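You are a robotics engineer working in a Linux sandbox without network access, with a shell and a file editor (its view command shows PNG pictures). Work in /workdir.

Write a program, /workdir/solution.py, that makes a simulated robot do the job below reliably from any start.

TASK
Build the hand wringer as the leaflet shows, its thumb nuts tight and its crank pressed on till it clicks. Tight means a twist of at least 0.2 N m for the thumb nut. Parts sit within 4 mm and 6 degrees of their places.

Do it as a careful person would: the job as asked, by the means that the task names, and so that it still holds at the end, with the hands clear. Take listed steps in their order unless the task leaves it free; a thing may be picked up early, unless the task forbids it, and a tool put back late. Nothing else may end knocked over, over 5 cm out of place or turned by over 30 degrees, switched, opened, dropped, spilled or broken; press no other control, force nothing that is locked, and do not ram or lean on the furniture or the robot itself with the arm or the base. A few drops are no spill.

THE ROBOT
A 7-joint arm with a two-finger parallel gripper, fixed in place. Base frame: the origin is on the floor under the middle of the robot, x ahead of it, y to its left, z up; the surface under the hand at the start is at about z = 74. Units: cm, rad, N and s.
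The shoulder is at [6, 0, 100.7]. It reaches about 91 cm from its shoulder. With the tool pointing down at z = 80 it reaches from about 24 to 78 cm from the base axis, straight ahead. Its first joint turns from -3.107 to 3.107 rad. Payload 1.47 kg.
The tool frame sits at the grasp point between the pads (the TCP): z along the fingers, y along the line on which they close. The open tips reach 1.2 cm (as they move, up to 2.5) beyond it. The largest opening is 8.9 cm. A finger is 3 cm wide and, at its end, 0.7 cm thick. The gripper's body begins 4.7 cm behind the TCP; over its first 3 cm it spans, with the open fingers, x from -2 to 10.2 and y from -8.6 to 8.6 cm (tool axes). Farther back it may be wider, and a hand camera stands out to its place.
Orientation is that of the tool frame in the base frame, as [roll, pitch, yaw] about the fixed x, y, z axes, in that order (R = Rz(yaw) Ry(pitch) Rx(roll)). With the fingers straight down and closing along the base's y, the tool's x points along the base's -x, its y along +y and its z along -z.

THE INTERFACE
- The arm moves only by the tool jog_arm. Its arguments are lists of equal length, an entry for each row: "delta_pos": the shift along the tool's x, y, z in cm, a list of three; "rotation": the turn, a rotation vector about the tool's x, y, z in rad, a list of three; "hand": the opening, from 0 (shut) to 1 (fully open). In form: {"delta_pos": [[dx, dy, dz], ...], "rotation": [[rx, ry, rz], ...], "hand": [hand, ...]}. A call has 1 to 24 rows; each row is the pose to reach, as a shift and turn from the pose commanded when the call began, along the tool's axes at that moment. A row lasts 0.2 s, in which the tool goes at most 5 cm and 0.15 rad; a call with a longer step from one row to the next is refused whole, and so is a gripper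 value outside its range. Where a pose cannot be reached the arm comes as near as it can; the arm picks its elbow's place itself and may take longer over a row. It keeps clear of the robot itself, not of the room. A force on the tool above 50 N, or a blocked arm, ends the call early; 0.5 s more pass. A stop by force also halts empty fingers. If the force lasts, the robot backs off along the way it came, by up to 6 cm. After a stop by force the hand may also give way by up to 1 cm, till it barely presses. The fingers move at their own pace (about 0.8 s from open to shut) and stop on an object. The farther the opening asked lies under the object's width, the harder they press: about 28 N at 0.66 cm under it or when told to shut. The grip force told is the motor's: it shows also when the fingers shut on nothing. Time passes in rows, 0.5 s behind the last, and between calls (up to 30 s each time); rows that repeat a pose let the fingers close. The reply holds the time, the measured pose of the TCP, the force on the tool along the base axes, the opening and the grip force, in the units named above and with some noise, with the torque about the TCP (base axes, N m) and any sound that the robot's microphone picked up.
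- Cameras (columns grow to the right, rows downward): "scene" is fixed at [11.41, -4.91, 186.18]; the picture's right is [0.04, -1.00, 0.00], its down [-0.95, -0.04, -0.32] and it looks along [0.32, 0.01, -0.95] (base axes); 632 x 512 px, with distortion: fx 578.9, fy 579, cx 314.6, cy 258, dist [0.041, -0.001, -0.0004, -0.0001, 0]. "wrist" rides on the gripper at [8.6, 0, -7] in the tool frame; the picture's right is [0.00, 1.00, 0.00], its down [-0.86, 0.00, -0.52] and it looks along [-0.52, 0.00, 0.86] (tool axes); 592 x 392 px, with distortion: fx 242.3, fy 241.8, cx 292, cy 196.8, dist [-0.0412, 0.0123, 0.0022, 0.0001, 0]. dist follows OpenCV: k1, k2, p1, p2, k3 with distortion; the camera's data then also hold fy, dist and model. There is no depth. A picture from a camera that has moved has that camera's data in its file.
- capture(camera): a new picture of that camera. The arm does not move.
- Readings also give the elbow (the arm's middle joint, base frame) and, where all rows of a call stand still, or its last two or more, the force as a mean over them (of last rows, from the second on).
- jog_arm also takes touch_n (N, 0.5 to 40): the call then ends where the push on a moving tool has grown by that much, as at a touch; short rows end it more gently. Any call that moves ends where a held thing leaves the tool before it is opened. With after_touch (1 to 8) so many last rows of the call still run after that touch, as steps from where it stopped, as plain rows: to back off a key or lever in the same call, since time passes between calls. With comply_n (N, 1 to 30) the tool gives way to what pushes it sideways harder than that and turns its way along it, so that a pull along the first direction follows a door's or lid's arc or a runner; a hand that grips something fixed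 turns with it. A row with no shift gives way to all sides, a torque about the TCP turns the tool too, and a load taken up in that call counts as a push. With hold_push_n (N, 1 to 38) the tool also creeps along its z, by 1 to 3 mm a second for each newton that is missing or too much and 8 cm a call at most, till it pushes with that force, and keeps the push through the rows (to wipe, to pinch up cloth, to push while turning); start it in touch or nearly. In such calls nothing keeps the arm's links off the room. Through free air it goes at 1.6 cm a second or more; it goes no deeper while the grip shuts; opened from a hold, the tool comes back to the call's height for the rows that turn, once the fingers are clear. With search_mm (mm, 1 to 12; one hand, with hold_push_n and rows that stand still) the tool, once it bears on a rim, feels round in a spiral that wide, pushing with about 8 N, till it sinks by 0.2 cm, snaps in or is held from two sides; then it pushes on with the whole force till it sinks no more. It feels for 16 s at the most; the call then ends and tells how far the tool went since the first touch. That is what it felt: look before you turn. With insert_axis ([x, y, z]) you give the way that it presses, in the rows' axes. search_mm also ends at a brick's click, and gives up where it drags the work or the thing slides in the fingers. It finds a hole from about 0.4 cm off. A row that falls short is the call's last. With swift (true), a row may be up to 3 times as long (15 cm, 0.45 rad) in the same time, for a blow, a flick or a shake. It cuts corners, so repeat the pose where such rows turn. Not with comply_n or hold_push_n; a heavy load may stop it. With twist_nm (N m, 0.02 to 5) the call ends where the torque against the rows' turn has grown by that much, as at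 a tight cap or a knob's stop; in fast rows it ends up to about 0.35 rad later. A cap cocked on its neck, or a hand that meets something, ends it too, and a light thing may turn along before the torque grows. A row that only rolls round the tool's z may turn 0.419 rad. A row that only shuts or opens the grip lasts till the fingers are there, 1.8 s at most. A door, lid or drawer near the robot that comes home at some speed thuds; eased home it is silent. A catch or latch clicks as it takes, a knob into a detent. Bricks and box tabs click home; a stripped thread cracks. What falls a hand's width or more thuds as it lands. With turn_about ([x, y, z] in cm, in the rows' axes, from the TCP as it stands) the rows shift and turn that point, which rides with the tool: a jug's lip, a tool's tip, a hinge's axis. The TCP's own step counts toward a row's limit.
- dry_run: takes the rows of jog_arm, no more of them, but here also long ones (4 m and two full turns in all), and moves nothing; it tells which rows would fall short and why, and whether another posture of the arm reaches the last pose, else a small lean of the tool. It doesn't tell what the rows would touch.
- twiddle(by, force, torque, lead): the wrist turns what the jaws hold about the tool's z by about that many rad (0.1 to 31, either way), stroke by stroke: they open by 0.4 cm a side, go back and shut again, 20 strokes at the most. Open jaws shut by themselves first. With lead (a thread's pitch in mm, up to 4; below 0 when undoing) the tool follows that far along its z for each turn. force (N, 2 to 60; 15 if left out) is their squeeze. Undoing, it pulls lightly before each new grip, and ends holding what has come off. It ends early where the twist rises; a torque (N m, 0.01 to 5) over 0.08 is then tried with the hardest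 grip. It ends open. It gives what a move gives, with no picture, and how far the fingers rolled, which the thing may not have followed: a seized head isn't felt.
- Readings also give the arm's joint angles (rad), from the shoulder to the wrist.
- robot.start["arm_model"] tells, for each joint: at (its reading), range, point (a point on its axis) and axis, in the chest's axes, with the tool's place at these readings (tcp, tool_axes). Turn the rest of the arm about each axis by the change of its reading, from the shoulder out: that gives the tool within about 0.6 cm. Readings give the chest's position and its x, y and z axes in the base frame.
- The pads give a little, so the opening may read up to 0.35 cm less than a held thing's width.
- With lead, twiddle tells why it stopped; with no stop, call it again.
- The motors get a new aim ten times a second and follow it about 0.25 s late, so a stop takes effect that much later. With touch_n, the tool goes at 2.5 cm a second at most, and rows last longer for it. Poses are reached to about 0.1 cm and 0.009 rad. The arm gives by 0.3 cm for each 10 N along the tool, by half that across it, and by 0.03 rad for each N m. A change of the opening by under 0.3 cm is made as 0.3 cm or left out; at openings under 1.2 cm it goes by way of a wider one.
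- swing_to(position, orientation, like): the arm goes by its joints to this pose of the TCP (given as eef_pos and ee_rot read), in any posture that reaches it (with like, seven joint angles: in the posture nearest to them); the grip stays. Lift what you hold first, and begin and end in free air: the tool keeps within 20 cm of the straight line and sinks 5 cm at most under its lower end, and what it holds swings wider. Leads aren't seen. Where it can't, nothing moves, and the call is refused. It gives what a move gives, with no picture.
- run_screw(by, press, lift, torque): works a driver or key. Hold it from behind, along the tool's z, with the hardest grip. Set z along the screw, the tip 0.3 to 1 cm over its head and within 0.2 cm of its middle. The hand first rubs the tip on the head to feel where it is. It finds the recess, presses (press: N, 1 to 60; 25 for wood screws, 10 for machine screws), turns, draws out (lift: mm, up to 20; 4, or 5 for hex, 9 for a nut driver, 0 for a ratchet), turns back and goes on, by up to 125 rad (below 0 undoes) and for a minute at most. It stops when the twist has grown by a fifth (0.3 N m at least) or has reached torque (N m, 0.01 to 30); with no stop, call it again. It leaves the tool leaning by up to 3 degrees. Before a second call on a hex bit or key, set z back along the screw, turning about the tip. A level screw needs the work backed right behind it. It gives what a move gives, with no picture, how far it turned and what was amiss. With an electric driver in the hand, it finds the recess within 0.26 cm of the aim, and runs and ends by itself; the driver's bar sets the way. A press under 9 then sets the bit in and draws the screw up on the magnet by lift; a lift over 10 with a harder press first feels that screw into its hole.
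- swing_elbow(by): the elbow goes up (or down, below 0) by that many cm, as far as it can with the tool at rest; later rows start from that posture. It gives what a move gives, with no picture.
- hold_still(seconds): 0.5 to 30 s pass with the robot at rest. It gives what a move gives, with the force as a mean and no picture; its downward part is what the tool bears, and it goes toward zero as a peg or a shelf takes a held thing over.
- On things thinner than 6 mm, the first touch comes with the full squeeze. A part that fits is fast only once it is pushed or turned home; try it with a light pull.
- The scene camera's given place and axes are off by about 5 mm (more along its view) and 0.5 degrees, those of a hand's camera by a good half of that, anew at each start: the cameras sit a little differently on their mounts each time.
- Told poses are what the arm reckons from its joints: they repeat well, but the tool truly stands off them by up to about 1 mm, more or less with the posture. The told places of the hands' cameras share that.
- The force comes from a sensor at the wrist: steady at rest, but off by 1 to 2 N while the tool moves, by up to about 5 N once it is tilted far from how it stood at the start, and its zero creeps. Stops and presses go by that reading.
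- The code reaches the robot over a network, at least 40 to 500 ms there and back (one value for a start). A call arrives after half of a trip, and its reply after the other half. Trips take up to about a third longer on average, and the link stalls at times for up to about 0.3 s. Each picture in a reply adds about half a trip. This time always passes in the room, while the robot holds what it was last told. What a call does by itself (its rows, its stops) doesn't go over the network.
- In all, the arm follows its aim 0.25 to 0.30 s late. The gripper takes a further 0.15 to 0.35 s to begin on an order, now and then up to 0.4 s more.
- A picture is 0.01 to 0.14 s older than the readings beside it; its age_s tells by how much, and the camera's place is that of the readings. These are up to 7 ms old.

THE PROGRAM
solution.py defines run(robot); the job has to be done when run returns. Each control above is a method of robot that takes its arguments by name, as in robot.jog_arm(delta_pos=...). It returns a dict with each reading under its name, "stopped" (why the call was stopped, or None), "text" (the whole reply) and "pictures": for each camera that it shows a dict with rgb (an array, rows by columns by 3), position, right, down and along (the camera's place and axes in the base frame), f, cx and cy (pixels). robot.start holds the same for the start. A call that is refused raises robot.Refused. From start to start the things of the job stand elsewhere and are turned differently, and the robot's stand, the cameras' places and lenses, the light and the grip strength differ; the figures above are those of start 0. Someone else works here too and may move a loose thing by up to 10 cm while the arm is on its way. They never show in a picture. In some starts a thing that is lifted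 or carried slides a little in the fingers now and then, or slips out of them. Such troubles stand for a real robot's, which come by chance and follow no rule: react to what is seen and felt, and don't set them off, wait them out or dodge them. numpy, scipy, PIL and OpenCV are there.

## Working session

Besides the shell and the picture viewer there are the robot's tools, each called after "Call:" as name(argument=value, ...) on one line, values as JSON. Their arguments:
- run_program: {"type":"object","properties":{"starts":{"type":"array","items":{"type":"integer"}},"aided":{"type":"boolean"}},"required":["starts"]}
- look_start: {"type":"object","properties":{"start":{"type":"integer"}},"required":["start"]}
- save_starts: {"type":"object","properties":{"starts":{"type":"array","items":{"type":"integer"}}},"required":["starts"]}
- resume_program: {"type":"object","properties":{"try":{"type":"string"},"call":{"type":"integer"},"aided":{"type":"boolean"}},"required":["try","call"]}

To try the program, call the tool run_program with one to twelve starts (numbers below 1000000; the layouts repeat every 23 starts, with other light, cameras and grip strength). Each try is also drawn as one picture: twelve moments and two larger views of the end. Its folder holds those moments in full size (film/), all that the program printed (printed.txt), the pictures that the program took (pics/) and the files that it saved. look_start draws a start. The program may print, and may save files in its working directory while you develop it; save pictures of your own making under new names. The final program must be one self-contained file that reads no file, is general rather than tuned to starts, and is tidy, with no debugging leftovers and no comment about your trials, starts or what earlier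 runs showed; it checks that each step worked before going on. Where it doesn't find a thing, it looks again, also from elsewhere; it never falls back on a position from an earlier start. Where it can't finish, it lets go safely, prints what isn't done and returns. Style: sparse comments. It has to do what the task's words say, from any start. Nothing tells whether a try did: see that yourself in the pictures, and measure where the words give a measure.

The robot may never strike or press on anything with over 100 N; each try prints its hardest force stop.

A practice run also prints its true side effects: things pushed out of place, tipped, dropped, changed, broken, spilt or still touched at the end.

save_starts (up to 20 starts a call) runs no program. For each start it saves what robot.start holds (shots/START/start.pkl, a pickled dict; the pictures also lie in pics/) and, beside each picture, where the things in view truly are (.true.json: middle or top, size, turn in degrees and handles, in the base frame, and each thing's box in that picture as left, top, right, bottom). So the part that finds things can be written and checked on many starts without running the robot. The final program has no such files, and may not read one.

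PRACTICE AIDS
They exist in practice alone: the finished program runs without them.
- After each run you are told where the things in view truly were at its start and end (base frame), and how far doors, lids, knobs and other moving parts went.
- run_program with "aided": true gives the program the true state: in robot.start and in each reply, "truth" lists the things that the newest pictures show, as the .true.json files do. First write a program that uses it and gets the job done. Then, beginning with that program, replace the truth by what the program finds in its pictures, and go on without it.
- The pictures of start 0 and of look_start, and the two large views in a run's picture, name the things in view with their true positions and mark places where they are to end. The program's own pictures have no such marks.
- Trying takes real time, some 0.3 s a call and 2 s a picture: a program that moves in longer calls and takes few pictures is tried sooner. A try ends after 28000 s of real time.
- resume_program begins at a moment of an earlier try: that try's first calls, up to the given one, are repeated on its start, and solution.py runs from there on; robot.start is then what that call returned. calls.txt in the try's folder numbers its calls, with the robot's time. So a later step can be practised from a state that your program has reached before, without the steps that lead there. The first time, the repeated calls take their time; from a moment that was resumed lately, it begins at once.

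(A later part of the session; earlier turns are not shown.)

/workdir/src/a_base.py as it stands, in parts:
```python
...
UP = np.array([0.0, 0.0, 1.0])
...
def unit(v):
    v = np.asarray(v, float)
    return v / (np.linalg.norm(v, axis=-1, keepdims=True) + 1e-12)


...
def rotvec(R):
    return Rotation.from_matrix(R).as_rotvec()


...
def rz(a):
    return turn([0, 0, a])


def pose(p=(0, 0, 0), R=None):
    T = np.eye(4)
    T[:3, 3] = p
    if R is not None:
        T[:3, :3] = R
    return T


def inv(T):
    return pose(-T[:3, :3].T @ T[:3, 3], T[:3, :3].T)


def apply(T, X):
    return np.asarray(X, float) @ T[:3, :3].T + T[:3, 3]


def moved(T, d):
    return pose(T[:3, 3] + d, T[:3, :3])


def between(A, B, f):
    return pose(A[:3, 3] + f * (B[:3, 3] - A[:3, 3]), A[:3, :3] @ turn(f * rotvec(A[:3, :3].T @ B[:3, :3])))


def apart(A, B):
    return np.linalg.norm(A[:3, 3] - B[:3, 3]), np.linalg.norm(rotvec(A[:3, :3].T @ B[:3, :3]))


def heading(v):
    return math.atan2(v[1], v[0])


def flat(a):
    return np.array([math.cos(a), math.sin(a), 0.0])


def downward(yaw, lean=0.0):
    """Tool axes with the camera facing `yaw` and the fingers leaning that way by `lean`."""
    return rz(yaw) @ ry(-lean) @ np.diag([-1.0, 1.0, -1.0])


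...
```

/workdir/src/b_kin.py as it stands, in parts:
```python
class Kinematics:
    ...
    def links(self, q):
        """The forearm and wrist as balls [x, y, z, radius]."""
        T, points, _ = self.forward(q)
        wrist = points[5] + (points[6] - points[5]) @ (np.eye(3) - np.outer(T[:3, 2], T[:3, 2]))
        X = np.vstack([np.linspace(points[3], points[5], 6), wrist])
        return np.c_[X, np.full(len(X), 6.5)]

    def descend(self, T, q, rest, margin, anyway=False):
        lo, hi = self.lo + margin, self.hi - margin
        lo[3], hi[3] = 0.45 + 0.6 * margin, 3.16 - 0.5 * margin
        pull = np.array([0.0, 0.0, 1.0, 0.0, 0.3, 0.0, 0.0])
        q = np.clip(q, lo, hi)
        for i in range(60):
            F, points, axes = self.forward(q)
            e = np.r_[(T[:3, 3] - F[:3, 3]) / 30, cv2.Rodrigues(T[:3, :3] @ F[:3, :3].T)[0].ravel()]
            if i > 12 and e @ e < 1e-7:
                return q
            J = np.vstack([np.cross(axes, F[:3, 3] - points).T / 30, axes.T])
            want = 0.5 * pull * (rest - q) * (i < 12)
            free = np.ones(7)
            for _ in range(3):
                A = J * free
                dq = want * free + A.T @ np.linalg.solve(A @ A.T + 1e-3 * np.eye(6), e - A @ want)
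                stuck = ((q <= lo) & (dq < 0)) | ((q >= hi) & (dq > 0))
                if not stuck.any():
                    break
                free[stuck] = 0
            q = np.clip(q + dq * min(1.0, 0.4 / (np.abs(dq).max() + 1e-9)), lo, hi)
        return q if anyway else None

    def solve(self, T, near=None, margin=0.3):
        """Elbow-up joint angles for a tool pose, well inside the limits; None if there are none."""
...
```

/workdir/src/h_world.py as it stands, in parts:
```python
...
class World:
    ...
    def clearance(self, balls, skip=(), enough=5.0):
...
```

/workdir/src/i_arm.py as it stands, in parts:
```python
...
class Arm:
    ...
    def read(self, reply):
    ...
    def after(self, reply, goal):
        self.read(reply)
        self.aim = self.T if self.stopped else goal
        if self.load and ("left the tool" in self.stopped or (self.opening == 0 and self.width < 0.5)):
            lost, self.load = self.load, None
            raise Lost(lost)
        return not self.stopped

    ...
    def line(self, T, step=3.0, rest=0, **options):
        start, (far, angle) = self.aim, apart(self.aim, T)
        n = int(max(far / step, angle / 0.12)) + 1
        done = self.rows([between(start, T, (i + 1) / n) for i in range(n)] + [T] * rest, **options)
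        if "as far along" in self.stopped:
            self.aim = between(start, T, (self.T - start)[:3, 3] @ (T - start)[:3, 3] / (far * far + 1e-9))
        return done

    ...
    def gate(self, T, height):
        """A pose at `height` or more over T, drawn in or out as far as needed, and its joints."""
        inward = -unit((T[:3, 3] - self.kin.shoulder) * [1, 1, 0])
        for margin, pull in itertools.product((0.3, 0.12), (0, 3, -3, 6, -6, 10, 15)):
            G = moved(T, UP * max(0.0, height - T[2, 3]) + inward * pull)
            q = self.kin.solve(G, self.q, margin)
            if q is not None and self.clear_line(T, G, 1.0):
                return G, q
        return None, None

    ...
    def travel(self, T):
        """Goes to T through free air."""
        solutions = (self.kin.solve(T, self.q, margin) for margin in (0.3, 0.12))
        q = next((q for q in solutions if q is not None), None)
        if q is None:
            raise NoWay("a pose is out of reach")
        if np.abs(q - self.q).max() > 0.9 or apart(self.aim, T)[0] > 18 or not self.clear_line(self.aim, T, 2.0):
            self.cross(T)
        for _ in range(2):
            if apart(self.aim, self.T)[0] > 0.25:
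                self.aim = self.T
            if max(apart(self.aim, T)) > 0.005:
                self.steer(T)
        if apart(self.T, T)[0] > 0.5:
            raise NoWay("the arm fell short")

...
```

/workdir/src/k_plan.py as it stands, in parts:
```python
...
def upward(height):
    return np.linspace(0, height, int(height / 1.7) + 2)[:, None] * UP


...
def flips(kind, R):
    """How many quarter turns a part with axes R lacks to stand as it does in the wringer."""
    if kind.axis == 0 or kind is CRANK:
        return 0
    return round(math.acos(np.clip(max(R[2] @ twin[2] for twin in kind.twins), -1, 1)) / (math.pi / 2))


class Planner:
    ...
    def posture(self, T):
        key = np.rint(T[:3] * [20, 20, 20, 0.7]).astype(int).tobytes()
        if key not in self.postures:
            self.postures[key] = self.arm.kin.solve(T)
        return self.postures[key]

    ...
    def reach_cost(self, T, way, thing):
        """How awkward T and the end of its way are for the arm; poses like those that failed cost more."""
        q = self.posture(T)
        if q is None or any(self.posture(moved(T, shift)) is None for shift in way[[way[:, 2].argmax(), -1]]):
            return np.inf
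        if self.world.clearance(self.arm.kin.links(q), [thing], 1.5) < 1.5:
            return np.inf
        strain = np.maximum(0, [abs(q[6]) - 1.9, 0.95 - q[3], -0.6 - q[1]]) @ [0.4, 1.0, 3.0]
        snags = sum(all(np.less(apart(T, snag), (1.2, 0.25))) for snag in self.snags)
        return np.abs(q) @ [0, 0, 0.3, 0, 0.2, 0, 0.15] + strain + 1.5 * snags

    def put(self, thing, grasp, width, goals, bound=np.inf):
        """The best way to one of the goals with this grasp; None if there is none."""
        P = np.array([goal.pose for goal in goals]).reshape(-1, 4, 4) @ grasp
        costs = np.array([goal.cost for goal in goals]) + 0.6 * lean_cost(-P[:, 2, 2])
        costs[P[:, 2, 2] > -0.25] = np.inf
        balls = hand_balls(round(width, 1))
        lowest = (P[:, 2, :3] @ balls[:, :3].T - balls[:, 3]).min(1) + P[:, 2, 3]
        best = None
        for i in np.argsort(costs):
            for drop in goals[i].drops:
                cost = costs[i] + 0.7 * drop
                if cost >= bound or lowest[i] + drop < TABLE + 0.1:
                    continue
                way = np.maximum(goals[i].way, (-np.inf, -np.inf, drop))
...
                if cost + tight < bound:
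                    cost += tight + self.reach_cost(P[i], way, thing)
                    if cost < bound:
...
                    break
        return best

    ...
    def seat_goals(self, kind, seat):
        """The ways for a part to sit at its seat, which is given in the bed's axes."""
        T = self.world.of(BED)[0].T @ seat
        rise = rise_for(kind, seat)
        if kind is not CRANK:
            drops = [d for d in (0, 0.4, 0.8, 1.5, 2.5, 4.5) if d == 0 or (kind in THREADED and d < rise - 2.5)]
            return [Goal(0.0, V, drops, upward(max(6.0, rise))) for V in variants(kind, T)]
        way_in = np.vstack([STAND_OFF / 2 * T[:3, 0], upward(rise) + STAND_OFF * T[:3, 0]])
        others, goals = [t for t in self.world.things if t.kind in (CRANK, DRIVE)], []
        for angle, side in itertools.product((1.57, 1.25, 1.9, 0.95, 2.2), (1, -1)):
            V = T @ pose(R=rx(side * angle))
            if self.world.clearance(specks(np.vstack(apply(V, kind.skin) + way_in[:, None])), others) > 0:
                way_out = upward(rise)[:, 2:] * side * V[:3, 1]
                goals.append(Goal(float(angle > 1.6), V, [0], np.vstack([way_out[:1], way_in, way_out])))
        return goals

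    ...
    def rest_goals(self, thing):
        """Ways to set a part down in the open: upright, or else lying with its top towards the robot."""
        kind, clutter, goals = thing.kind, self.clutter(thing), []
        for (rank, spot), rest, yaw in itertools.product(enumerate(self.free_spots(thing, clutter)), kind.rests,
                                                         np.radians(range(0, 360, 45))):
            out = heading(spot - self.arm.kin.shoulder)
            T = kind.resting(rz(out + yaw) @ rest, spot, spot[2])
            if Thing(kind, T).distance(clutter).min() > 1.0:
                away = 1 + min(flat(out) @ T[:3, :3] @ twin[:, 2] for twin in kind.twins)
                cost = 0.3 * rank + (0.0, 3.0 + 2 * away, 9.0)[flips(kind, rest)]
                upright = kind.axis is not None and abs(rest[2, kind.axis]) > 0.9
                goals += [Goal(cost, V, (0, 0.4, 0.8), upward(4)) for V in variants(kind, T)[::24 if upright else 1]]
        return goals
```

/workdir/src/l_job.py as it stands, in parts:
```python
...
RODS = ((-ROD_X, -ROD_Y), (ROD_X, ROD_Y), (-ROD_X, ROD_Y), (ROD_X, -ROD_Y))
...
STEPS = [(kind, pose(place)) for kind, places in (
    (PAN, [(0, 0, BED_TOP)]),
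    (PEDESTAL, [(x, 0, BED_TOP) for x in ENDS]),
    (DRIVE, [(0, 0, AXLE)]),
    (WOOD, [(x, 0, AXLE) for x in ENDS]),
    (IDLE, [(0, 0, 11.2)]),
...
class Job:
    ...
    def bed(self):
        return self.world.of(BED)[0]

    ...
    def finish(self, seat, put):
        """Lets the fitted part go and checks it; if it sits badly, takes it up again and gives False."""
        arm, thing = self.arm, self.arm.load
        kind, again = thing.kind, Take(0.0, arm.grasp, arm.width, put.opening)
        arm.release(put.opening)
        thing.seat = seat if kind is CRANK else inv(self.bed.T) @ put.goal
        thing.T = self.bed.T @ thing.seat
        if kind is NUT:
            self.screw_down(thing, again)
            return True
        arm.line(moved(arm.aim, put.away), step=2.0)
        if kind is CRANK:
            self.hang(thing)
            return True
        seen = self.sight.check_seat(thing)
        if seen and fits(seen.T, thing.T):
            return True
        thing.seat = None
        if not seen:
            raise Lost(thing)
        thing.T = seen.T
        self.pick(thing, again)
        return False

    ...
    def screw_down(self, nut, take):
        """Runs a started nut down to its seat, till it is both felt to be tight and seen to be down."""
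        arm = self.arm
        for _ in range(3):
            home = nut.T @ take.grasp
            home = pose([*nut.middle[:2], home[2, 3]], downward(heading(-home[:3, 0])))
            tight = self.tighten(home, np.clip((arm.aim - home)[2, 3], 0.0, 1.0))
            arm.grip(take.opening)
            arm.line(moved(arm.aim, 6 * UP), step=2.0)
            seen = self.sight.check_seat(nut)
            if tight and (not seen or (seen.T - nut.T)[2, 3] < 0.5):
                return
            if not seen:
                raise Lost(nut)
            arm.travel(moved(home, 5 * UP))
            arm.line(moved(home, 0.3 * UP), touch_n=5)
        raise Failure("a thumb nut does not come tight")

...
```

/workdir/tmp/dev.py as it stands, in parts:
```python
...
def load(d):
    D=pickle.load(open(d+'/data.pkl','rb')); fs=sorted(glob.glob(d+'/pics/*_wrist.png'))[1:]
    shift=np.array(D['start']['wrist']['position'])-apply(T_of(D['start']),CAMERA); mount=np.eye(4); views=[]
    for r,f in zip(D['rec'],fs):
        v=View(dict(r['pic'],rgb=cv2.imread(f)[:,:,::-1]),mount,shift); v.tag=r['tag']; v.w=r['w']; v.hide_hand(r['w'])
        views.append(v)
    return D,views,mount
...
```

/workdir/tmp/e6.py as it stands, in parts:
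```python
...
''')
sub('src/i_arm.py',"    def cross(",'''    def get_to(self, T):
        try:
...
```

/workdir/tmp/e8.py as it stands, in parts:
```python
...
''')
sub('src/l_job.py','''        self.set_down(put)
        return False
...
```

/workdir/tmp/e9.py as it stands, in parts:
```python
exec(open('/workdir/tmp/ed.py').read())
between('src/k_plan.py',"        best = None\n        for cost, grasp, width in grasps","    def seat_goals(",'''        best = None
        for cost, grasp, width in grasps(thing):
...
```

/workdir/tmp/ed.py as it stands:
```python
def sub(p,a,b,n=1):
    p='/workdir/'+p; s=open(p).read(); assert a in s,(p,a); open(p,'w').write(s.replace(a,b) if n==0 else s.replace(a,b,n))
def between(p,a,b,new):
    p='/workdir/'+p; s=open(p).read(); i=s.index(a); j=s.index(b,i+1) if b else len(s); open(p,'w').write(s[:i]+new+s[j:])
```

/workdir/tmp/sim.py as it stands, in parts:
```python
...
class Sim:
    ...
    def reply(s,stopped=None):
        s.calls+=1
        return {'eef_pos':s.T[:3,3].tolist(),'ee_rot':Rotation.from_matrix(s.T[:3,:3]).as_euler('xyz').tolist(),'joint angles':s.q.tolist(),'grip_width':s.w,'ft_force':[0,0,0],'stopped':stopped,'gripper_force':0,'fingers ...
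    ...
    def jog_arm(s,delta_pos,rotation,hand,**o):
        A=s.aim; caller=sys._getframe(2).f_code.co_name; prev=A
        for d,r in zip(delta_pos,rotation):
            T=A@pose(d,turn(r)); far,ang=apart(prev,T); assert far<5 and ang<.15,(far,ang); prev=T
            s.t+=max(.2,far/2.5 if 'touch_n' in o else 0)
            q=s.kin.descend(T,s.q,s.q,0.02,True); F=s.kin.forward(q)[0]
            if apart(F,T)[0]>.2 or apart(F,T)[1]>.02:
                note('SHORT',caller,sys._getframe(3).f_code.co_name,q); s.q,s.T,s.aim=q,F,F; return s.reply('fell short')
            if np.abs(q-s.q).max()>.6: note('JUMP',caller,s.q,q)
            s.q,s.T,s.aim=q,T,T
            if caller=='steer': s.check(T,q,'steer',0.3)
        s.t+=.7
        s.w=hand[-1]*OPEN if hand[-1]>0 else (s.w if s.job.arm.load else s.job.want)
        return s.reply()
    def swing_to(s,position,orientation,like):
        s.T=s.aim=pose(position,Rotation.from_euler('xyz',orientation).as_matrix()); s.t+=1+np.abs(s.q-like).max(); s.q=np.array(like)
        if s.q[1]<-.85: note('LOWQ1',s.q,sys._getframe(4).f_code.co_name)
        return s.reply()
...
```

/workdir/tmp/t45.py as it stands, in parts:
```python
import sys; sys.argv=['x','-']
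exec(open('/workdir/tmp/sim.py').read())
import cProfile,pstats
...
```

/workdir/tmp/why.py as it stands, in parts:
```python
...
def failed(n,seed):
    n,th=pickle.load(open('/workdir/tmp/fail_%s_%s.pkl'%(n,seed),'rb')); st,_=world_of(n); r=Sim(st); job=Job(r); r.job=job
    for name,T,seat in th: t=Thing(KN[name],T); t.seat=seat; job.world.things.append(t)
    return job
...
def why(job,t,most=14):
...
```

```bash
cd /workdir && cat > tmp/e10.py <<'EOF'
exec(open('/workdir/tmp/ed.py').read())
sub('src/k_plan.py','''                cost = 0.3 * rank + (0.0, 3.0 + 2 * away, 9.0)[flips(kind, rest)]
''','''                left = flips(kind, rest)
                cost = 0.3 * rank + (left > 0) * (3 + 2 * away + 6 * (left >= flips(kind, thing.T[:3, :3])))
''')
EOF
python3 tmp/e10.py; cat > tmp/t46.py <<'EOF'
import sys; sys.argv=['x','-']
exec(open('/workdir/tmp/why.py').read())
job=failed(265,0); kin=job.arm.kin; print(kin.shoulder)
for k,s in STEPS[14:18]:
    p=apply(job.bed.T,s[:3,3]); d=(p-kin.shoulder)[:2]; print(p,np.linalg.norm(d))
out=heading(d)
for z in (78,85,90,92,94,96,99,102):
    row=[]
    for lean,margin in ((0,.3),(0,.12),(0,0.0),(.05,.12),(.1,.12),(.2,.3)):
        r=60
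        while kin.solve(pose(np.r_[kin.shoulder[:2]+flat(out)[:2]*r,z],downward(out,lean)),None,margin) is not None: r+=.25
        row.append(r-.25)
    print(z,row)
import glob,json
rs=[]
for d in sorted(glob.glob('/workdir/shots/*')):
    try: T=json.load(open(glob.glob(d+'/pics/000_scene.true.json')[0])); st=pickle.load(open(d+'/start.pkl','rb'))
    except Exception as e: continue
    T=T if isinstance(T,list) else T['things']; b=[t for t in T if t['name']=='wringer bed']
    if not b: continue
    b=b[0]; sh=Kinematics(st).shoulder; a=math.radians(b['turn']); rs.append((int(d.split('/')[-1])%23,[round(float(np.linalg.norm(b['centre'][:2]+(rz(a)@[x,y,0])[:2]-sh[:2]))) for x,y in RODS],b['size']))
for r in sorted(rs): print(r)
EOF
export OMP_NUM_THREADS=1 OPENBLAS_NUM_THREADS=1; python3 tmp/t46.py | cut -c1-130 | head -50
```

```text
[  6.02  -0.01 100.71]
[44.73 57.41 90.05] 69.25270204267255
[33.98 36.21 90.07] 45.75977450744631
[49.23 53.44 90.05] 68.72543915076444
[29.49 40.19 90.07] 46.54790787042327
78 [70.0, 72.0, 72.25, 73.25, 74.5, 75.0]
85 [69.5, 71.5, 71.75, 72.75, 74.0, 74.5]
90 [68.5, 70.5, 70.75, 71.75, 73.25, 73.75]
92 [68.0, 70.0, 70.25, 71.5, 72.75, 73.25]
94 [67.5, 69.5, 69.75, 70.75, 72.25, 72.75]
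96 [67.0, 69.0, 69.25, 70.25, 71.5, 72.0]
99 [66.0, 67.75, 68.0, 69.25, 70.5, 71.0]
102 [64.75, 66.75, 67.0, 68.0, 69.5, 70.0]Traceback (most recent call last):
  File "/workdir/tmp/t46.py", line 21, in <module>
    b=b[0]; sh=Kinematics(st).shoulder; a=math.radians(b['turn']); rs.append((int(d.split('/')[-1])%23,[round(float(np.linalg.norm(b['centre'][:2]+(rz(a)@[x,y,0])[:2]-sh[:2]))) for x,y in RODS],b['size']))
                                                       ~^^^^^^^^
KeyError: 'turn'
```

```bash
cd /workdir && cat > tmp/t46.py <<'EOF'
import sys; sys.argv=['x','-']
exec(open('/workdir/tmp/why.py').read())
job=failed(265,0); kin=job.arm.kin; out=0.9
for r in (66,67,67.5,68,68.5,69,69.5,69.75):
    print(r,[kin.solve(pose(np.r_[kin.shoulder[:2]+flat(out)[:2]*r,94],downward(out,0)),None,m) for m in (.3,0.0)])
rs={}
for d in sorted(glob.glob('/workdir/shots/*')):
    T=[]
    for f in glob.glob(d+'/pics/000_*.true.json'): x=json.load(open(f)); T+=x if isinstance(x,list) else x['things']
    st=pickle.load(open(d+'/start.pkl','rb')); b=[t for t in T if t['name']=='wringer bed']
    if not b: continue
    b=b[0]; sh=Kinematics(st).shoulder
    if not rs: print(b)
    a=math.radians(b['yaw']); rs[int(d.split('/')[-1])%23]=[round(float(np.linalg.norm(b['centre'][:2]+(rz(a)@[x,y,0])[:2]-sh[:2]))) for x,y in RODS],round(float(sh[2]),1)
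for r in sorted(rs.items()): print(r)
EOF
export OMP_NUM_THREADS=1 OPENBLAS_NUM_THREADS=1; python3 tmp/t46.py | cut -c1-230 | head -50
```

```text
66 [array([ 1.46,  1.06, -1.25,  1.03,  0.97,  1.59,  2.75]), array([ 1.06,  0.74, -0.27,  1.08,  0.19,  1.34,  3.05])]
67 [array([ 1.42,  1.15, -1.38,  0.93,  1.12,  1.68,  2.75]), array([ 1.05,  0.79, -0.28,  0.99,  0.2 ,  1.38,  3.05])]
67.5 [array([ 1.4 ,  1.23, -1.51,  0.87,  1.27,  1.75,  2.75]), array([ 1.04,  0.82, -0.28,  0.94,  0.21,  1.4 ,  3.05])]
68 [None, array([ 1.04,  0.86, -0.29,  0.88,  0.22,  1.43,  3.05])]
68.5 [None, array([ 1.03,  0.9 , -0.3 ,  0.81,  0.24,  1.46,  3.05])]
69 [None, array([ 1.03,  0.95, -0.32,  0.73,  0.26,  1.49,  3.05])]
69.5 [None, array([ 0.78,  1.01,  0.36,  0.62, -0.3 ,  1.54, -3.05])]
69.75 [None, array([ 0.79,  1.05,  0.39,  0.54, -0.34,  1.58, -3.05])]
{'name': 'wringer bed', 'centre': [47.5, -1.4, 82.5], 'size': [29.0, 13.0, 17.1], 'yaw': 135.0, 'tilt': 0, 'foot_top_z': [74.0, 91.1], 'box': [270, 24, 594, 299]}
(0, ([52, 32, 49, 37], 100.7))
(1, ([45, 49, 39, 54], 100.7))
(2, ([51, 57, 56, 51], 100.7))
(3, ([45, 44, 50, 38], 100.7))
(4, ([37, 61, 39, 60], 100.7))
(5, ([45, 48, 51, 42], 100.7))
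(6, ([64, 40, 63, 41], 100.7))
(7, ([54, 57, 48, 62], 100.7))
(8, ([54, 33, 55, 31], 100.7))
(9, ([56, 34, 53, 39], 100.7))
(10, ([38, 44, 44, 38], 100.7))
(11, ([25, 48, 26, 47], 100.7))
(12, ([69, 46, 69, 47], 100.7))
(13, ([62, 43, 64, 40], 100.7))
(14, ([69, 45, 68, 46], 100.7))
(15, ([30, 53, 30, 53], 100.7))
(16, ([44, 63, 41, 65], 100.7))
(17, ([38, 60, 37, 61], 100.7))
(18, ([51, 38, 46, 44], 100.7))
(19, ([67, 43, 66, 44], 100.7))
(20, ([41, 64, 44, 61], 100.7))
(21, ([62, 38, 61, 39], 100.7))
(22, ([57, 38, 53, 44], 100.7))
```

```bash
cd /workdir && cat src/a_base.py src/b_kin.py > solution.py && cat >> solution.py <<'EOF'


def run(robot):
    np.set_printoptions(precision=2, suppress=True, linewidth=200)
    kin = Kinematics(robot.start); out = heading(np.array([44.73, 57.41]) - kin.shoulder[:2])
    def P(r, z, roll=0.0): return pose(np.r_[kin.shoulder[:2] + flat(out)[:2] * r, z], downward(out + math.pi + roll))
    T = P(64, 104); r = robot.swing_to(position=T[:3, 3].tolist(), orientation=Rotation.from_matrix(T[:3, :3]).as_euler('xyz').tolist(), like=kin.solve(T).tolist())
    aim = [T]
    def go(G, n=4):
        D = [inv(aim[0]) @ between(aim[0], G, (i + 1) / n) for i in range(n)]; D += D[-1:] * 2
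        r = robot.jog_arm(delta_pos=[d[:3, 3].tolist() for d in D], rotation=[rotvec(d[:3, :3]).tolist() for d in D], hand=[0.3] * len(D))
        M = pose(r['eef_pos'], Rotation.from_euler('xyz', r['ee_rot']).as_matrix()); aim[0] = M if r['stopped'] else G
        print('r %.2f z %.2f' % (np.linalg.norm((G[:3, 3] - kin.shoulder)[:2]), G[2, 3]), (M - G)[:3, 3], 'tilt %.1f' % math.degrees(apart(M, G)[1]), np.array(r['joint angles']), r['stopped'])
    for rr, z in ((66, 99), (68, 97), (69, 96), (69.25, 96), (69.5, 96), (69.75, 96), (70, 96), (70.5, 96), (69.25, 96), (69.25, 97), (69.25, 98), (69.25, 100)):
        go(P(rr, z))
    go(P(69.25, 96)); go(P(69.25, 96, -1.5), 14)
EOF
```

```text
(no output)
```

Call:
run_program(starts=[265], aided=true)

```text
start 265: the program ran to its end; ended at 30 s after 15 calls; force stops 0; side effects: none; picture: runs/024_start265/film.png
truly, at the start (base frame, cm): wringer bed middle [39.4, 46.8, 82.5], turned -132.0 degrees; drip pan middle [13.4, 74.7, 75.7], turned 47.0 degrees; pedestal block middle [48.6, 22.1, 77.4], turned 43.0 degrees; wooden block middle [65.1, 7.7, 76.6], turned -5.0 degrees; pressure block middle [56.4, 29.8, 76.7], turned 43.0 degrees; pedestal block middle [57.4, 13.3, 77.4], turned 47.0 degrees; wooden block middle [61.3, 17.2, 76.9], turned 47.0 degrees; pressure block middle [65.2, 19.2, 76.7], turned 47.0 degrees; drive roller middle [23.5, 65.6, 76.9], turned -43.0 degrees; idle roller middle [18.2, 70.2, 76.9], turned -43.0 degrees; wringer bridge middle [7.5, 80.2, 76.2], turned 47.0 degrees; pressure spring middle [51.9, 12.5, 74.7], turned 140.0 degrees; pressure spring middle [57.9, 22.8, 76.1], turned 138.0 degrees; pressure spring middle [66.1, 29.9, 76.1], turned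 -56.0 degrees; pressure spring middle [81.2, 23.0, 75.2], turned -7.0 degrees; thumb nut middle [42.1, 27.8, 74.8], turned 173.0 degrees
truly, at the end (base frame, cm): wringer bed middle [39.4, 46.8, 82.5], turned -132.0 degrees; drip pan middle [13.4, 74.7, 75.7], turned 47.0 degrees; pedestal block middle [48.6, 22.1, 77.4], turned 43.0 degrees; wooden block middle [65.1, 7.7, 76.6], turned -5.0 degrees; pressure block middle [56.4, 29.8, 76.7], turned 43.0 degrees; pedestal block middle [57.4, 13.3, 77.4], turned 47.0 degrees; wooden block middle [61.3, 17.2, 76.9], turned 47.0 degrees; pressure block middle [65.2, 19.2, 76.7], turned 47.0 degrees; drive roller middle [23.5, 65.6, 76.9], turned -43.0 degrees; idle roller middle [18.2, 70.2, 76.9], turned -43.0 degrees; wringer bridge middle [7.5, 80.2, 76.2], turned 47.0 degrees; pressure spring middle [51.9, 12.5, 74.7], turned 140.0 degrees; pressure spring middle [57.9, 22.8, 76.1], turned 138.0 degrees; pressure spring middle [66.1, 29.9, 76.1], turned -56.0 degrees; pressure spring middle [81.2, 23.0, 75.2], turned -7.0 degrees; thumb nut middle [42.1, 27.8, 74.8], turned 173.0 degrees
r 66.00 z 99.00 [ 0.04  0.01 -0.01] tilt 0.2 [ 0.97  0.75  0.01  0.9  -0.01  1.5   0.  ] None
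r 68.00 z 97.00 [ 0.03 -0.04 -0.02] tilt 0.2 [ 0.97  0.88  0.01  0.73 -0.01  1.53  0.  ] None
r 69.00 z 96.00 [-0.    0.02  0.01] tilt 0.2 [ 0.97  0.98  0.01  0.58 -0.01  1.58  0.  ] None
r 69.25 z 96.00 [-0.   -0.    0.02] tilt 0.2 [ 0.97  1.04  0.01  0.47 -0.01  1.63  0.  ] None
r 69.50 z 96.00 [-0.08 -0.13 -0.08] tilt 0.2 [ 0.97  1.05  0.02  0.45 -0.02  1.64  0.  ] None
r 69.75 z 96.00 [-0.22 -0.32 -0.09] tilt 0.2 [ 0.97  1.07  0.02  0.42 -0.02  1.65  0.  ] None
r 70.00 z 96.00 [-0.36 -0.54 -0.15] tilt 0.2 [ 0.97  1.09  0.02  0.38 -0.02  1.67  0.  ] None
r 70.50 z 96.00 [-0.64 -0.96 -0.16] tilt 0.2 [ 0.97  1.09  0.02  0.38 -0.02  1.67  0.  ] None
r 69.25 z 96.00 [-0.61 -0.95 -0.16] tilt 0.2 [ 0.97  0.87  0.01  0.78 -0.01  1.5  -0.  ] None
r 69.25 z 97.00 [-0.64 -0.93 -0.15] tilt 0.2 [ 0.97  0.89  0.01  0.71 -0.01  1.54 -0.  ] None
r 69.25 z 98.00 [-0.6  -0.9  -0.17] tilt 0.2 [ 0.98  0.92  0.01  0.64 -0.01  1.59 -0.  ] None
r 69.25 z 100.00 [-0.72 -1.1  -0.25] tilt 0.2 [ 0.97  0.98  0.03  0.48 -0.02  1.69  0.  ] None
r 69.25 z 96.00 [-0.59 -0.98 -0.15] tilt 0.2 [ 0.96  0.87  0.03  0.78 -0.02  1.49  0.01] None
r 69.25 z 96.00 [-0.56 -0.94 -0.15] tilt 0.2 [ 1.05  0.88 -0.18  0.78  0.14  1.49  1.45] None
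```

```bash
cd /workdir && sed -n 1,14p runs/024_start265/calls.txt | cut -c1-420; cat > tmp/e11.py <<'EOF'
exec(open('/workdir/tmp/ed.py').read())
sub('src/b_kin.py',"0.45 + 0.6 * margin","0.4 + 0.77 * margin")
s=open('/workdir/src/b_kin.py').read().rstrip('\n')+'''

    def stretch(self, T, near=None):
        """As solve, but close to the limits where that is the only way."""
        q = self.solve(T, near)
        return self.solve(T, near, 0.08) if q is None else q
'''
open('/workdir/src/b_kin.py','w').write(s)
sub('src/i_arm.py','''        solutions = (self.kin.solve(T, self.q, margin) for margin in (0.3, 0.12))
        q = next((q for q in solutions if q is not None), None)
''','''        q = self.kin.stretch(T, self.q)
''')
sub('src/i_arm.py',"itertools.product((0.3, 0.12),","itertools.product((0.3, 0.08),")
sub('src/k_plan.py',"""        key = np.rint(T[:3] * [20, 20, 20, 0.7]).astype(int).tobytes()
        if key not in self.postures:
            self.postures[key] = self.arm.kin.solve(T)
""","""        cell = 1.5 if np.linalg.norm(T[:3, 3] - self.arm.kin.shoulder) < 67 else 0.2
        key = np.rint(T[:3] / [0.05, 0.05, 0.05, cell]).astype(int).tobytes(), cell
        if key not in self.postures:
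            self.postures[key] = self.arm.kin.stretch(T)
""")
between('src/k_plan.py',"        q = self.posture(T)\n","    def put(",'''        q = self.posture(T)
        if q is None or self.world.clearance(self.arm.kin.links(q), [thing], 1.5) < 1.5:
            return np.inf
        postures = [q] + [self.posture(moved(T, shift)) for shift in way[[way[:, 2].argmax(), -1]]]
        if any(p is None for p in postures):
            return np.inf
        strain = max(np.maximum(0, [abs(p[6]) - 1.9, abs(p[6]) - 2.76, 0.95 - p[3], 0.62 - p[3], p[3] - 3.0, -0.6 - p[1]])
                     @ [0.4, 5.0, 1.0, 10.0, 10.0, 3.0] for p in postures)
        snags = sum(all(np.less(apart(T, snag), (1.2, 0.25))) for snag in self.snags)
        return np.abs(q) @ [0, 0, 0.3, 0, 0.2, 0, 0.15] + strain + 1.5 * snags

''')
sub('src/k_plan.py',"upward(max(6.0, rise))","upward(rise)")
sub('src/l_job.py',"arm.line(moved(arm.aim, put.away), step=2.0)","arm.line(moved(arm.aim, unit(put.away) * max(6.0, np.linalg.norm(put.away))), step=2.0)")
sub('src/l_job.py',"            arm.travel(moved(home, 5 * UP))\n","            arm.travel(moved(home, 2.5 * UP))\n")
sub('src/i_arm.py','''        self.aim = self.T if self.stopped else goal
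''','''        fell_short = apart(self.T, goal)[0] > 0.3 + 0.04 * np.linalg.norm(self.force)
        self.aim = self.T if self.stopped or fell_short else goal
''')
sub('tmp/sim.py',"s.q,s.T,s.aim=q,F,F; return s.reply('fell short')","s.q,s.T,s.aim=q,F,F; return s.reply()")
EOF
python3 tmp/e11.py; bash tmp/mk.sh;  export OMP_NUM_THREADS=1 OPENBLAS_NUM_THREADS=1; (timeout 500 python3 tmp/sim.py 0 265 264 > tmp/s1.txt 2>&1; timeout 300 python3 tmp/sim.py 1 253 254 >> tmp/s1.txt 2>&1 ) &  (timeout 500 python3 tmp/sim.py 0 260 261 > tmp/s2.txt 2>&1;  timeout 300 python3 tmp/sim.py 1 255 257 >> tmp/s2.txt 2>&1 ); wait; cat tmp/s1.txt tmp/s2.txt | cut -c1-150 | head -120
```

```text
1 3.5 s swing_to
2 5.3 s jog_arm
3 7.2 s jog_arm
4 9.0 s jog_arm
5 10.8 s jog_arm
6 12.7 s jog_arm
7 14.0 s jog_arm
8 15.9 s jog_arm
9 16.7 s jog_arm
10 18.6 s jog_arm
11 20.4 s jog_arm
12 22.2 s jog_arm
13 24.2 s jog_arm
14 26.1 s jog_arm
ok
== 265 layout 12 seed 0 FAIL the crank cannot be gripped crank missing 0 calls 353 t1168 cpu112
    plan spring flips 0 [81. 23. 75.] 1.2+1.0 38s 
    SHORT line screw_down [ 0.98  1.04 -0.    0.42  0.    1.68  0.13] 
    SHORT line screw_down [ 0.89  1.01 -0.    0.42  0.    1.7   0.04] 
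    plan thumb nut flips 0 [76. 26. 76.] None 3s 
    set down thumb nut flips 0 drop 0.4 0.3 
    plan crank flips 0 [72. 37. 76.] None 1s 
    plan crank flips 0 [72. 37. 76.] None 0s x19
    !! the crank cannot be gripped ['fetch', 'step', 'step'] x10
== 264 layout 11 seed 0 ok missing 0 calls 358 t1165 cpu62
== 253 layout 0 seed 1 ok missing 0 calls 378 t1213 cpu64
    plan drip pan flips 0 [47. 35. 76.] 6.1+0.1 0s 
    plan crank flips 0 [ 52. -17.  75.] None 1s 
    set down crank flips 0 drop 0.4 0.5 
== 254 layout 1 seed 1 ok missing 0 calls 353 t1154 cpu86
    plan pressure block flips 0 [77. 18. 76.] 5.2+0.3 13s 
    plan spring flips 0 [75. 28. 76.] 1.4+1.2 25s 
    plan spring flips 1 [55. 36. 76.] 2.7+2.9 7s 
== 260 layout 7 seed 0 FAIL the crank cannot be gripped crank missing 0 calls 391 t1213 cpu105
    plan spring flips 0 [78. 27. 76.] 1.3+1.3 31s 
    plan thumb nut flips 2 [75. 20. 75.] None 0s 
    plan thumb nut flips 2 [75. 20. 75.] 3.6+7.2 22s 
    set down thumb nut flips 1 drop 0 7.2 
    plan thumb nut flips 1 [50. 23. 76.] None 0s 
    set down thumb nut flips 0 drop 0.8 3.7 
    plan crank flips 0 [72. 37. 76.] None 1s 
    plan crank flips 0 [72. 37. 76.] None 0s x19
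    !! the crank cannot be gripped ['fetch', 'step', 'step'] x10
== 261 layout 8 seed 0 ok missing 0 calls 380 t1212 cpu73
    plan thumb nut flips 2 [ 36. -10.  75.] None 0s 
    plan thumb nut flips 2 [ 36. -10.  75.] 3.5+4.5 7s 
    set down thumb nut flips 1 drop 0.4 4.5 
    plan thumb nut flips 1 [ 40. -34.  76.] None 0s 
    set down thumb nut flips 0 drop 0.8 2.4 
== 255 layout 2 seed 1 ok missing 0 calls 384 t1204 cpu78
    plan wooden block flips 1 [78. 21. 76.] 2.4+2.0 21s 
    plan spring flips 1 [47. 25. 75.] 2.6+3.9 6s 
    plan thumb nut flips 1 [62. 10. 76.] None 0s 
    set down thumb nut flips 0 drop 0.8 1.6 
== 257 layout 4 seed 1 ok missing 0 calls 358 t1180 cpu64
```

```bash
cd /workdir && wc -l src/*.py && ls tmp | head -100 && cat tmp/mk.sh
```

```text
   99 src/a_base.py
   74 src/b_kin.py
  101 src/c_shape.py
  249 src/d_kinds.py
   42 src/e2_colour.py
   88 src/e_view.py
  214 src/f_fit.py
   87 src/g_find.py
  177 src/h_world.py
  190 src/i_arm.py
  236 src/j_sight.py
  235 src/k_plan.py
  348 src/l_job.py
 2140 total
a.png
all6.sh
b.png
ba.py
ba2.py
cam.py
col.pkl
dev.py
dims.py
e1.py
e10.py
e11.py
e2.py
e3.py
e4.py
e5.py
e6.py
e7.py
e8.py
e9.py
ed.py
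fail_113_0.pkl
fail_253_0.pkl
fail_254_0.pkl
fail_260_0.pkl
fail_261_0.pkl
fail_265_0.pkl
fp_107_0.png
fp_109_0.png
fp_109_1.png
fp_92_0.png
k.py
k2.py
l1.png
l2.png
l3.png
lg.sh
lst.py
mk.sh
mont.py
o.png
o1.txt
o2.txt
ov_005_027.png
ov_005_029.png
ov_005_032.png
ov_005_034.png
ov_005_036.png
ov_005_042.png
ov_005_044.png
ov_005_047.png
ov_005_049.png
ov_005_051.png
ov_005_055.png
ov_006_022.png
ov_006_027.png
ov_006_032.png
ov_006_037.png
ov_006_042.png
ov_006_047.png
ov_006_052.png
ov_006_057.png
ov_006_062.png
ov_006_067.png
ov_006_072.png
ov_006_077.png
ov_006_082.png
ov_006_088.png
ov_006_093.png
rp.py
s1.txt
s2.txt
sheet0.png
sheet1.png
sheet2.png
sheet3.png
sim.py
sm.sh
src_018
src_021
t1.py
t10.py
t11.py
t12.py
t13.py
t14.py
t15.py
t16.py
t17.py
t18.py
t19.py
t2.py
t20.py
t3.py
t30.py
t31.py
t32.py
t33.out
t33.py
t4.py
cd /workdir; if [ "$1" = final ]; then cat src/*.py > solution.py; else cat src/*.py tmp/wrap.py > solution.py; fi; python3 -c "import runpy; runpy.run_path('solution.py')" && echo ok; rm -f log.txt; python3 -m pyflakes solution.py 2>/dev/null | head
```

```bash
cd /workdir && cat src/k_plan.py
```

```text
Take = collections.namedtuple("Take", "cost grasp width opening")
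Put = collections.namedtuple("Put", "cost goal drop opening away")
# A pose for a part, the heights from which it may be let go, and the hand's way in and out as shifts from there.
Goal = collections.namedtuple("Goal", "cost pose drops way")
THREADED = (PEDESTAL, WOOD, PRESSURE, SPRING, BRIDGE)
STAND_OFF = 2.5
LEANS = [sign * lean for lean in (0, 12, 21, 30, 37, 45, 60) for sign in (1, -1)][1:]
PAD = np.array([(x, 0.0, -z) for x in np.arange(-1.3, 1.31, 0.2) for z in np.arange(0.15, 2.8, 0.2)])


def closings(thing, grip):
    """The directions, in the part's axes, along which the fingers may close, each with the way down."""
    kind, up = thing.kind, thing.T[2, :3]
    if grip.across is not None:
        lines = [s * np.eye(3)[grip.across] for s in (1, -1)]
        downs = np.vstack([np.eye(3), -np.eye(3)])
        return [(y, downs[(downs @ up + 9 * np.abs(downs @ y)).argmin()]) for y in lines if abs(y @ up) < 0.45]
    axis = np.eye(3)[kind.axis]
    if abs(axis @ up) > 0.7:
        down = -axis * np.sign(axis @ up)
        return [(flat(a), down) for a in np.radians(np.arange(0, 360, 15))]
    y = unit(np.cross(axis, up))
    return [(s * y, unit(np.cross(axis, y))) for s in (1, -1)]


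def hold_cost(kind, grasp, width):
    """How poor a grip is: by the pads' area on the part and their distance from its middle."""
    X = apply(grasp, PAD + [0, 0, tip(width)])
    gaps = np.array([kind.distance(X + s * width / 2 * grasp[:3, 1]) for s in (-1, 1)])
    touch = gaps < (0.04 + gaps.min(1, keepdims=True))
    if gaps.min() < -0.2 or gaps.min(1).max() > 0.15 or touch.sum(1).min() < 5:
        return np.inf
    lever = np.linalg.norm(np.mean([X[t].mean(0) for t in touch], axis=0) - kind.middle)
    return 12 / touch.sum(1).min() + (0.12 * lever if kind.radius < 8 else 0.0)


def lean_cost(down):
    return (np.arccos(np.clip(down, -1, 1)) / 0.8) ** 2


def grasps(thing):
    """All ways to grip the thing as it lies: (cost, tool pose in its axes, width), cheapest first."""
    kind, up, found = thing.kind, thing.T[2, :3], []
    floor = (kind.hull @ up).min() + 0.25
    for grip in kind.grips:
        for (y, down), lean in itertools.product(closings(thing, grip), LEANS):
            z = turn(y * math.radians(lean)) @ down
            x = np.cross(y, z)
            for spot, (i, side), depth in itertools.product(grip.spots, enumerate(grip.sideways), grip.deeper):
                point = np.array(spot) + side * x + depth * z
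                point = point + unit(up - y * (up @ y)) * max(0.0, floor - point @ up + 1.5 * abs(x @ up))
                grasp = pose(point - z * tip(grip.width), np.c_[x, y, z])
                cost = hold_cost(kind, grasp, grip.width) + lean_cost(-z @ up) + 0.15 * (i > 0) + 2 * abs(y @ up)
                if cost < np.inf and -z @ up > 0.4:
                    found.append((cost + (grip.width > 8), grasp, grip.width))
    return sorted(found, key=lambda f: f[0])


def centred(grasp, slack=0.25):
    """Whether the tool's axis is the part's, as it must be to screw a nut on."""
    return grasp[2, 2] < -0.997 and np.linalg.norm(apply(inv(grasp), UP)[:2]) < slack


def variants(kind, T):
    """All poses in which the part looks as it does at T."""
    turns = [np.eye(3)] if kind.axis is None else [turn(np.eye(3)[kind.axis] * a) for a in np.radians(range(0, 360, 15))]
    pivot = kind.middle if kind.axis != 0 else np.zeros(3)
    return [T @ pose(pivot - R @ pivot, R) for R in (twin @ spin for twin in kind.twins for spin in turns)]


def rise_for(kind, seat):
    """How far over its seat a part is clear of the rods."""
    return 6.0 if kind is CRANK else ROD_TOP + 1.0 - seat[2, 3] - kind.hull[:, 2].min()


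def upward(height):
    return np.linspace(0, height, int(height / 1.7) + 2)[:, None] * UP


def clear_of(thing, T, width):
    """How far over the gripping pose T the fingers are well clear of the thing."""
    return max(5.0, apply(thing.T, thing.kind.hull)[:, 2].max() + 2.5 - apply(T, (0, 0, tip(width)))[2])


def flips(kind, R):
    """How many quarter turns a part with axes R lacks to stand as it does in the wringer."""
    if kind.axis == 0 or kind is CRANK:
        return 0
    return round(math.acos(np.clip(max(R[2] @ twin[2] for twin in kind.twins), -1, 1)) / (math.pi / 2))


class Planner:
    """Chooses how to take a part and how to put it down."""

    def __init__(self, arm, world):
        self.arm, self.world, self.snags, self.postures = arm, world, [], {}

    def posture(self, T):
        cell = 1.5 if np.linalg.norm(T[:3, 3] - self.arm.kin.shoulder) < 67 else 0.2
        key = np.rint(T[:3] / [0.05, 0.05, 0.05, cell]).astype(int).tobytes(), cell
        if key not in self.postures:
            self.postures[key] = self.arm.kin.stretch(T)
        return self.postures[key]

    def way_in(self, T, width, way, thing, taking):
        """The cost of coming along `way` to T and closing or opening there, and the opening for it."""
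        least = -0.3 if taking else 0.1
        shut = self.world.clearance(placed(moved(T, way[0]), hand_balls(round(width, 1))), [thing], 0.6)
        best, opening = -1.0, None
        for extra in (1.4, 0.7, 0.5) if shut > least else ():
            trial = round(min(OPEN, width + extra), 1)
            balls = np.vstack([placed(moved(T, shift), hand_balls(trial)) for shift in way])
            gap = min(shut, self.world.clearance(balls, [] if taking else [thing], 0.6))
            if gap > best + 0.02:
                best, opening = gap, trial
            if gap >= min(shut, extra / 2 - 0.1, 0.35):
                break
        squeeze = 10 * max(0.0, 0.12 - best) * (1 + len(self.snags))
        return (2.5 * (0.6 - best) + squeeze if best > least else np.inf), opening

    def reach_cost(self, T, way, thing):
        """How awkward T and the end of its way are for the arm; poses like those that failed cost more."""
        q = self.posture(T)
        if q is None or self.world.clearance(self.arm.kin.links(q), [thing], 1.5) < 1.5:
            return np.inf
        postures = [q] + [self.posture(moved(T, shift)) for shift in way[[way[:, 2].argmax(), -1]]]
        if any(p is None for p in postures):
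            return np.inf
        strain = max(np.maximum(0, [abs(p[6]) - 1.9, abs(p[6]) - 2.76, 0.95 - p[3], 0.62 - p[3], p[3] - 3.0, -0.6 - p[1]])
                     @ [0.4, 5.0, 1.0, 10.0, 10.0, 3.0] for p in postures)
        snags = sum(all(np.less(apart(T, snag), (1.2, 0.25))) for snag in self.snags)
        return np.abs(q) @ [0, 0, 0.3, 0, 0.2, 0, 0.15] + strain + 1.5 * snags

    def put(self, thing, grasp, width, goals, bound=np.inf):
        """The best way to one of the goals with this grasp; None if there is none."""
        P = np.array([goal.pose for goal in goals]).reshape(-1, 4, 4) @ grasp
        costs = np.array([goal.cost for goal in goals]) + 0.6 * lean_cost(-P[:, 2, 2])
        costs[P[:, 2, 2] > -0.25] = np.inf
        balls = hand_balls(round(width, 1))
        lowest = (P[:, 2, :3] @ balls[:, :3].T - balls[:, 3]).min(1) + P[:, 2, 3]
        best = None
        for i in np.argsort(costs):
            for drop in goals[i].drops:
                cost = costs[i] + 0.7 * drop
                if cost >= bound or lowest[i] + drop < TABLE + 0.1:
                    continue
                way = np.maximum(goals[i].way, (-np.inf, -np.inf, drop))
                tight, opening = self.way_in(P[i], width, way, thing, False)
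                if cost + tight < bound:
                    cost += tight + self.reach_cost(P[i], way, thing)
                    if cost < bound:
                        best, bound = Put(cost, goals[i].pose, drop, opening, way[-1]), cost - 0.1
                    break
        return best

    def plan(self, thing, goals, usable=lambda grasp: True, bound=12.0):
        """The best way to take the thing to one of the goals, as (Take, Put); None if there is none."""
        best = None
        for cost, grasp, width in grasps(thing):
            if cost >= bound:
                break
            if not usable(grasp):
                continue
            T = thing.T @ grasp
            way = upward(clear_of(thing, T, width))
            tight, opening = self.way_in(T, width, way, thing, True)
            cost += tight + (self.reach_cost(T, way, thing) if cost + tight < bound else 0.0)
            put = self.put(thing, grasp, width, goals, bound - cost) if cost < bound else None
            if put:
                best, bound = (Take(cost, grasp, width, opening), put), cost + put.cost - 0.1
            elif best:
                # The longer the search goes on, the more another plan has to gain.
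                bound -= 0.008 if cost < bound else 0.002
        return best

    def seat_goals(self, kind, seat):
        """The ways for a part to sit at its seat, which is given in the bed's axes."""
        T = self.world.of(BED)[0].T @ seat
        rise = rise_for(kind, seat)
        if kind is not CRANK:
            drops = [d for d in (0, 0.4, 0.8, 1.5, 2.5, 4.5) if d == 0 or (kind in THREADED and d < rise - 2.5)]
            return [Goal(0.0, V, drops, upward(rise)) for V in variants(kind, T)]
        way_in = np.vstack([STAND_OFF / 2 * T[:3, 0], upward(rise) + STAND_OFF * T[:3, 0]])
        others, goals = [t for t in self.world.things if t.kind in (CRANK, DRIVE)], []
        for angle, side in itertools.product((1.57, 1.25, 1.9, 0.95, 2.2), (1, -1)):
            V = T @ pose(R=rx(side * angle))
            if self.world.clearance(specks(np.vstack(apply(V, kind.skin) + way_in[:, None])), others) > 0:
                way_out = upward(rise)[:, 2:] * side * V[:3, 1]
                goals.append(Goal(float(angle > 1.6), V, [0], np.vstack([way_out[:1], way_in, way_out])))
        return goals

    def handle_grip(self, crank):
        """The best tool pose for closing on the handle of the hanging crank; None if there is none."""
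        options, way = [], upward(8)
        for yaw, lean, tilt in itertools.product((0, math.pi), (0, -0.2, -0.4, 0.15), (0, 0.35, -0.35)):
            R = rx(tilt) @ ry(-lean) @ downward(yaw)
            T = crank.T @ pose(np.array([4.9, 0, -4.6]) + R[:, 2] * (0.6 - tip(2.0)), R)
            tight = max(self.way_in(T, width, way, crank, True)[0] for width in (2.1, 6.6))
            options.append((tight + self.reach_cost(T, way, crank) + abs(tilt) + 0.5 * abs(lean), T))
        cost, T = min(options, key=lambda option: option[0])
        return T if cost < np.inf else None

    def clutter(self, thing):
        """Points on everything else that stands on the boards or near them."""
        return np.vstack([apply(t.T, t.kind.studs if t.kind in BOARDS else t.kind.skin)
                          for t in self.world.things if t is not thing])

    def free_spots(self, thing, clutter):
        """The roomiest places on the boards for setting a part down."""
        X = np.array([apply(board.T, (x, y, BOARD)) for board in self.world.things if board.kind in BOARDS
                      for x in np.arange(-12, 13, 3.0) for y in np.arange(-9, 10, 3.0)]).reshape(-1, 3)
        room = np.linalg.norm(X[:, None, :2] - clutter[:, :2], axis=2).min(1).clip(0, thing.kind.radius + 8)
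        merit = room - 0.25 * np.abs(np.linalg.norm((X - self.arm.kin.shoulder)[:, :2], axis=1) - 50)
        spots = []
        for i in np.argsort(-merit):
            if room[i] > min(thing.kind.radius + 1, 5) and all(np.linalg.norm(X[i] - s) > 7 for s in spots):
                spots.append(X[i])
        return spots[:3]

    def rest_goals(self, thing):
        """Ways to set a part down in the open: upright, or else lying with its top towards the robot."""
        kind, clutter, goals = thing.kind, self.clutter(thing), []
        for (rank, spot), rest, yaw in itertools.product(enumerate(self.free_spots(thing, clutter)), kind.rests,
                                                         np.radians(range(0, 360, 45))):
            out = heading(spot - self.arm.kin.shoulder)
            T = kind.resting(rz(out + yaw) @ rest, spot, spot[2])
            if Thing(kind, T).distance(clutter).min() > 1.0:
                away = 1 + min(flat(out) @ T[:3, :3] @ twin[:, 2] for twin in kind.twins)
                left = flips(kind, rest)
                cost = 0.3 * rank + (left > 0) * (3 + 2 * away + 6 * (left >= flips(kind, thing.T[:3, :3])))
                upright = kind.axis is not None and abs(rest[2, kind.axis]) > 0.9
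                goals += [Goal(cost, V, (0, 0.4, 0.8), upward(4)) for V in variants(kind, T)[::24 if upright else 1]]
        return goals
```

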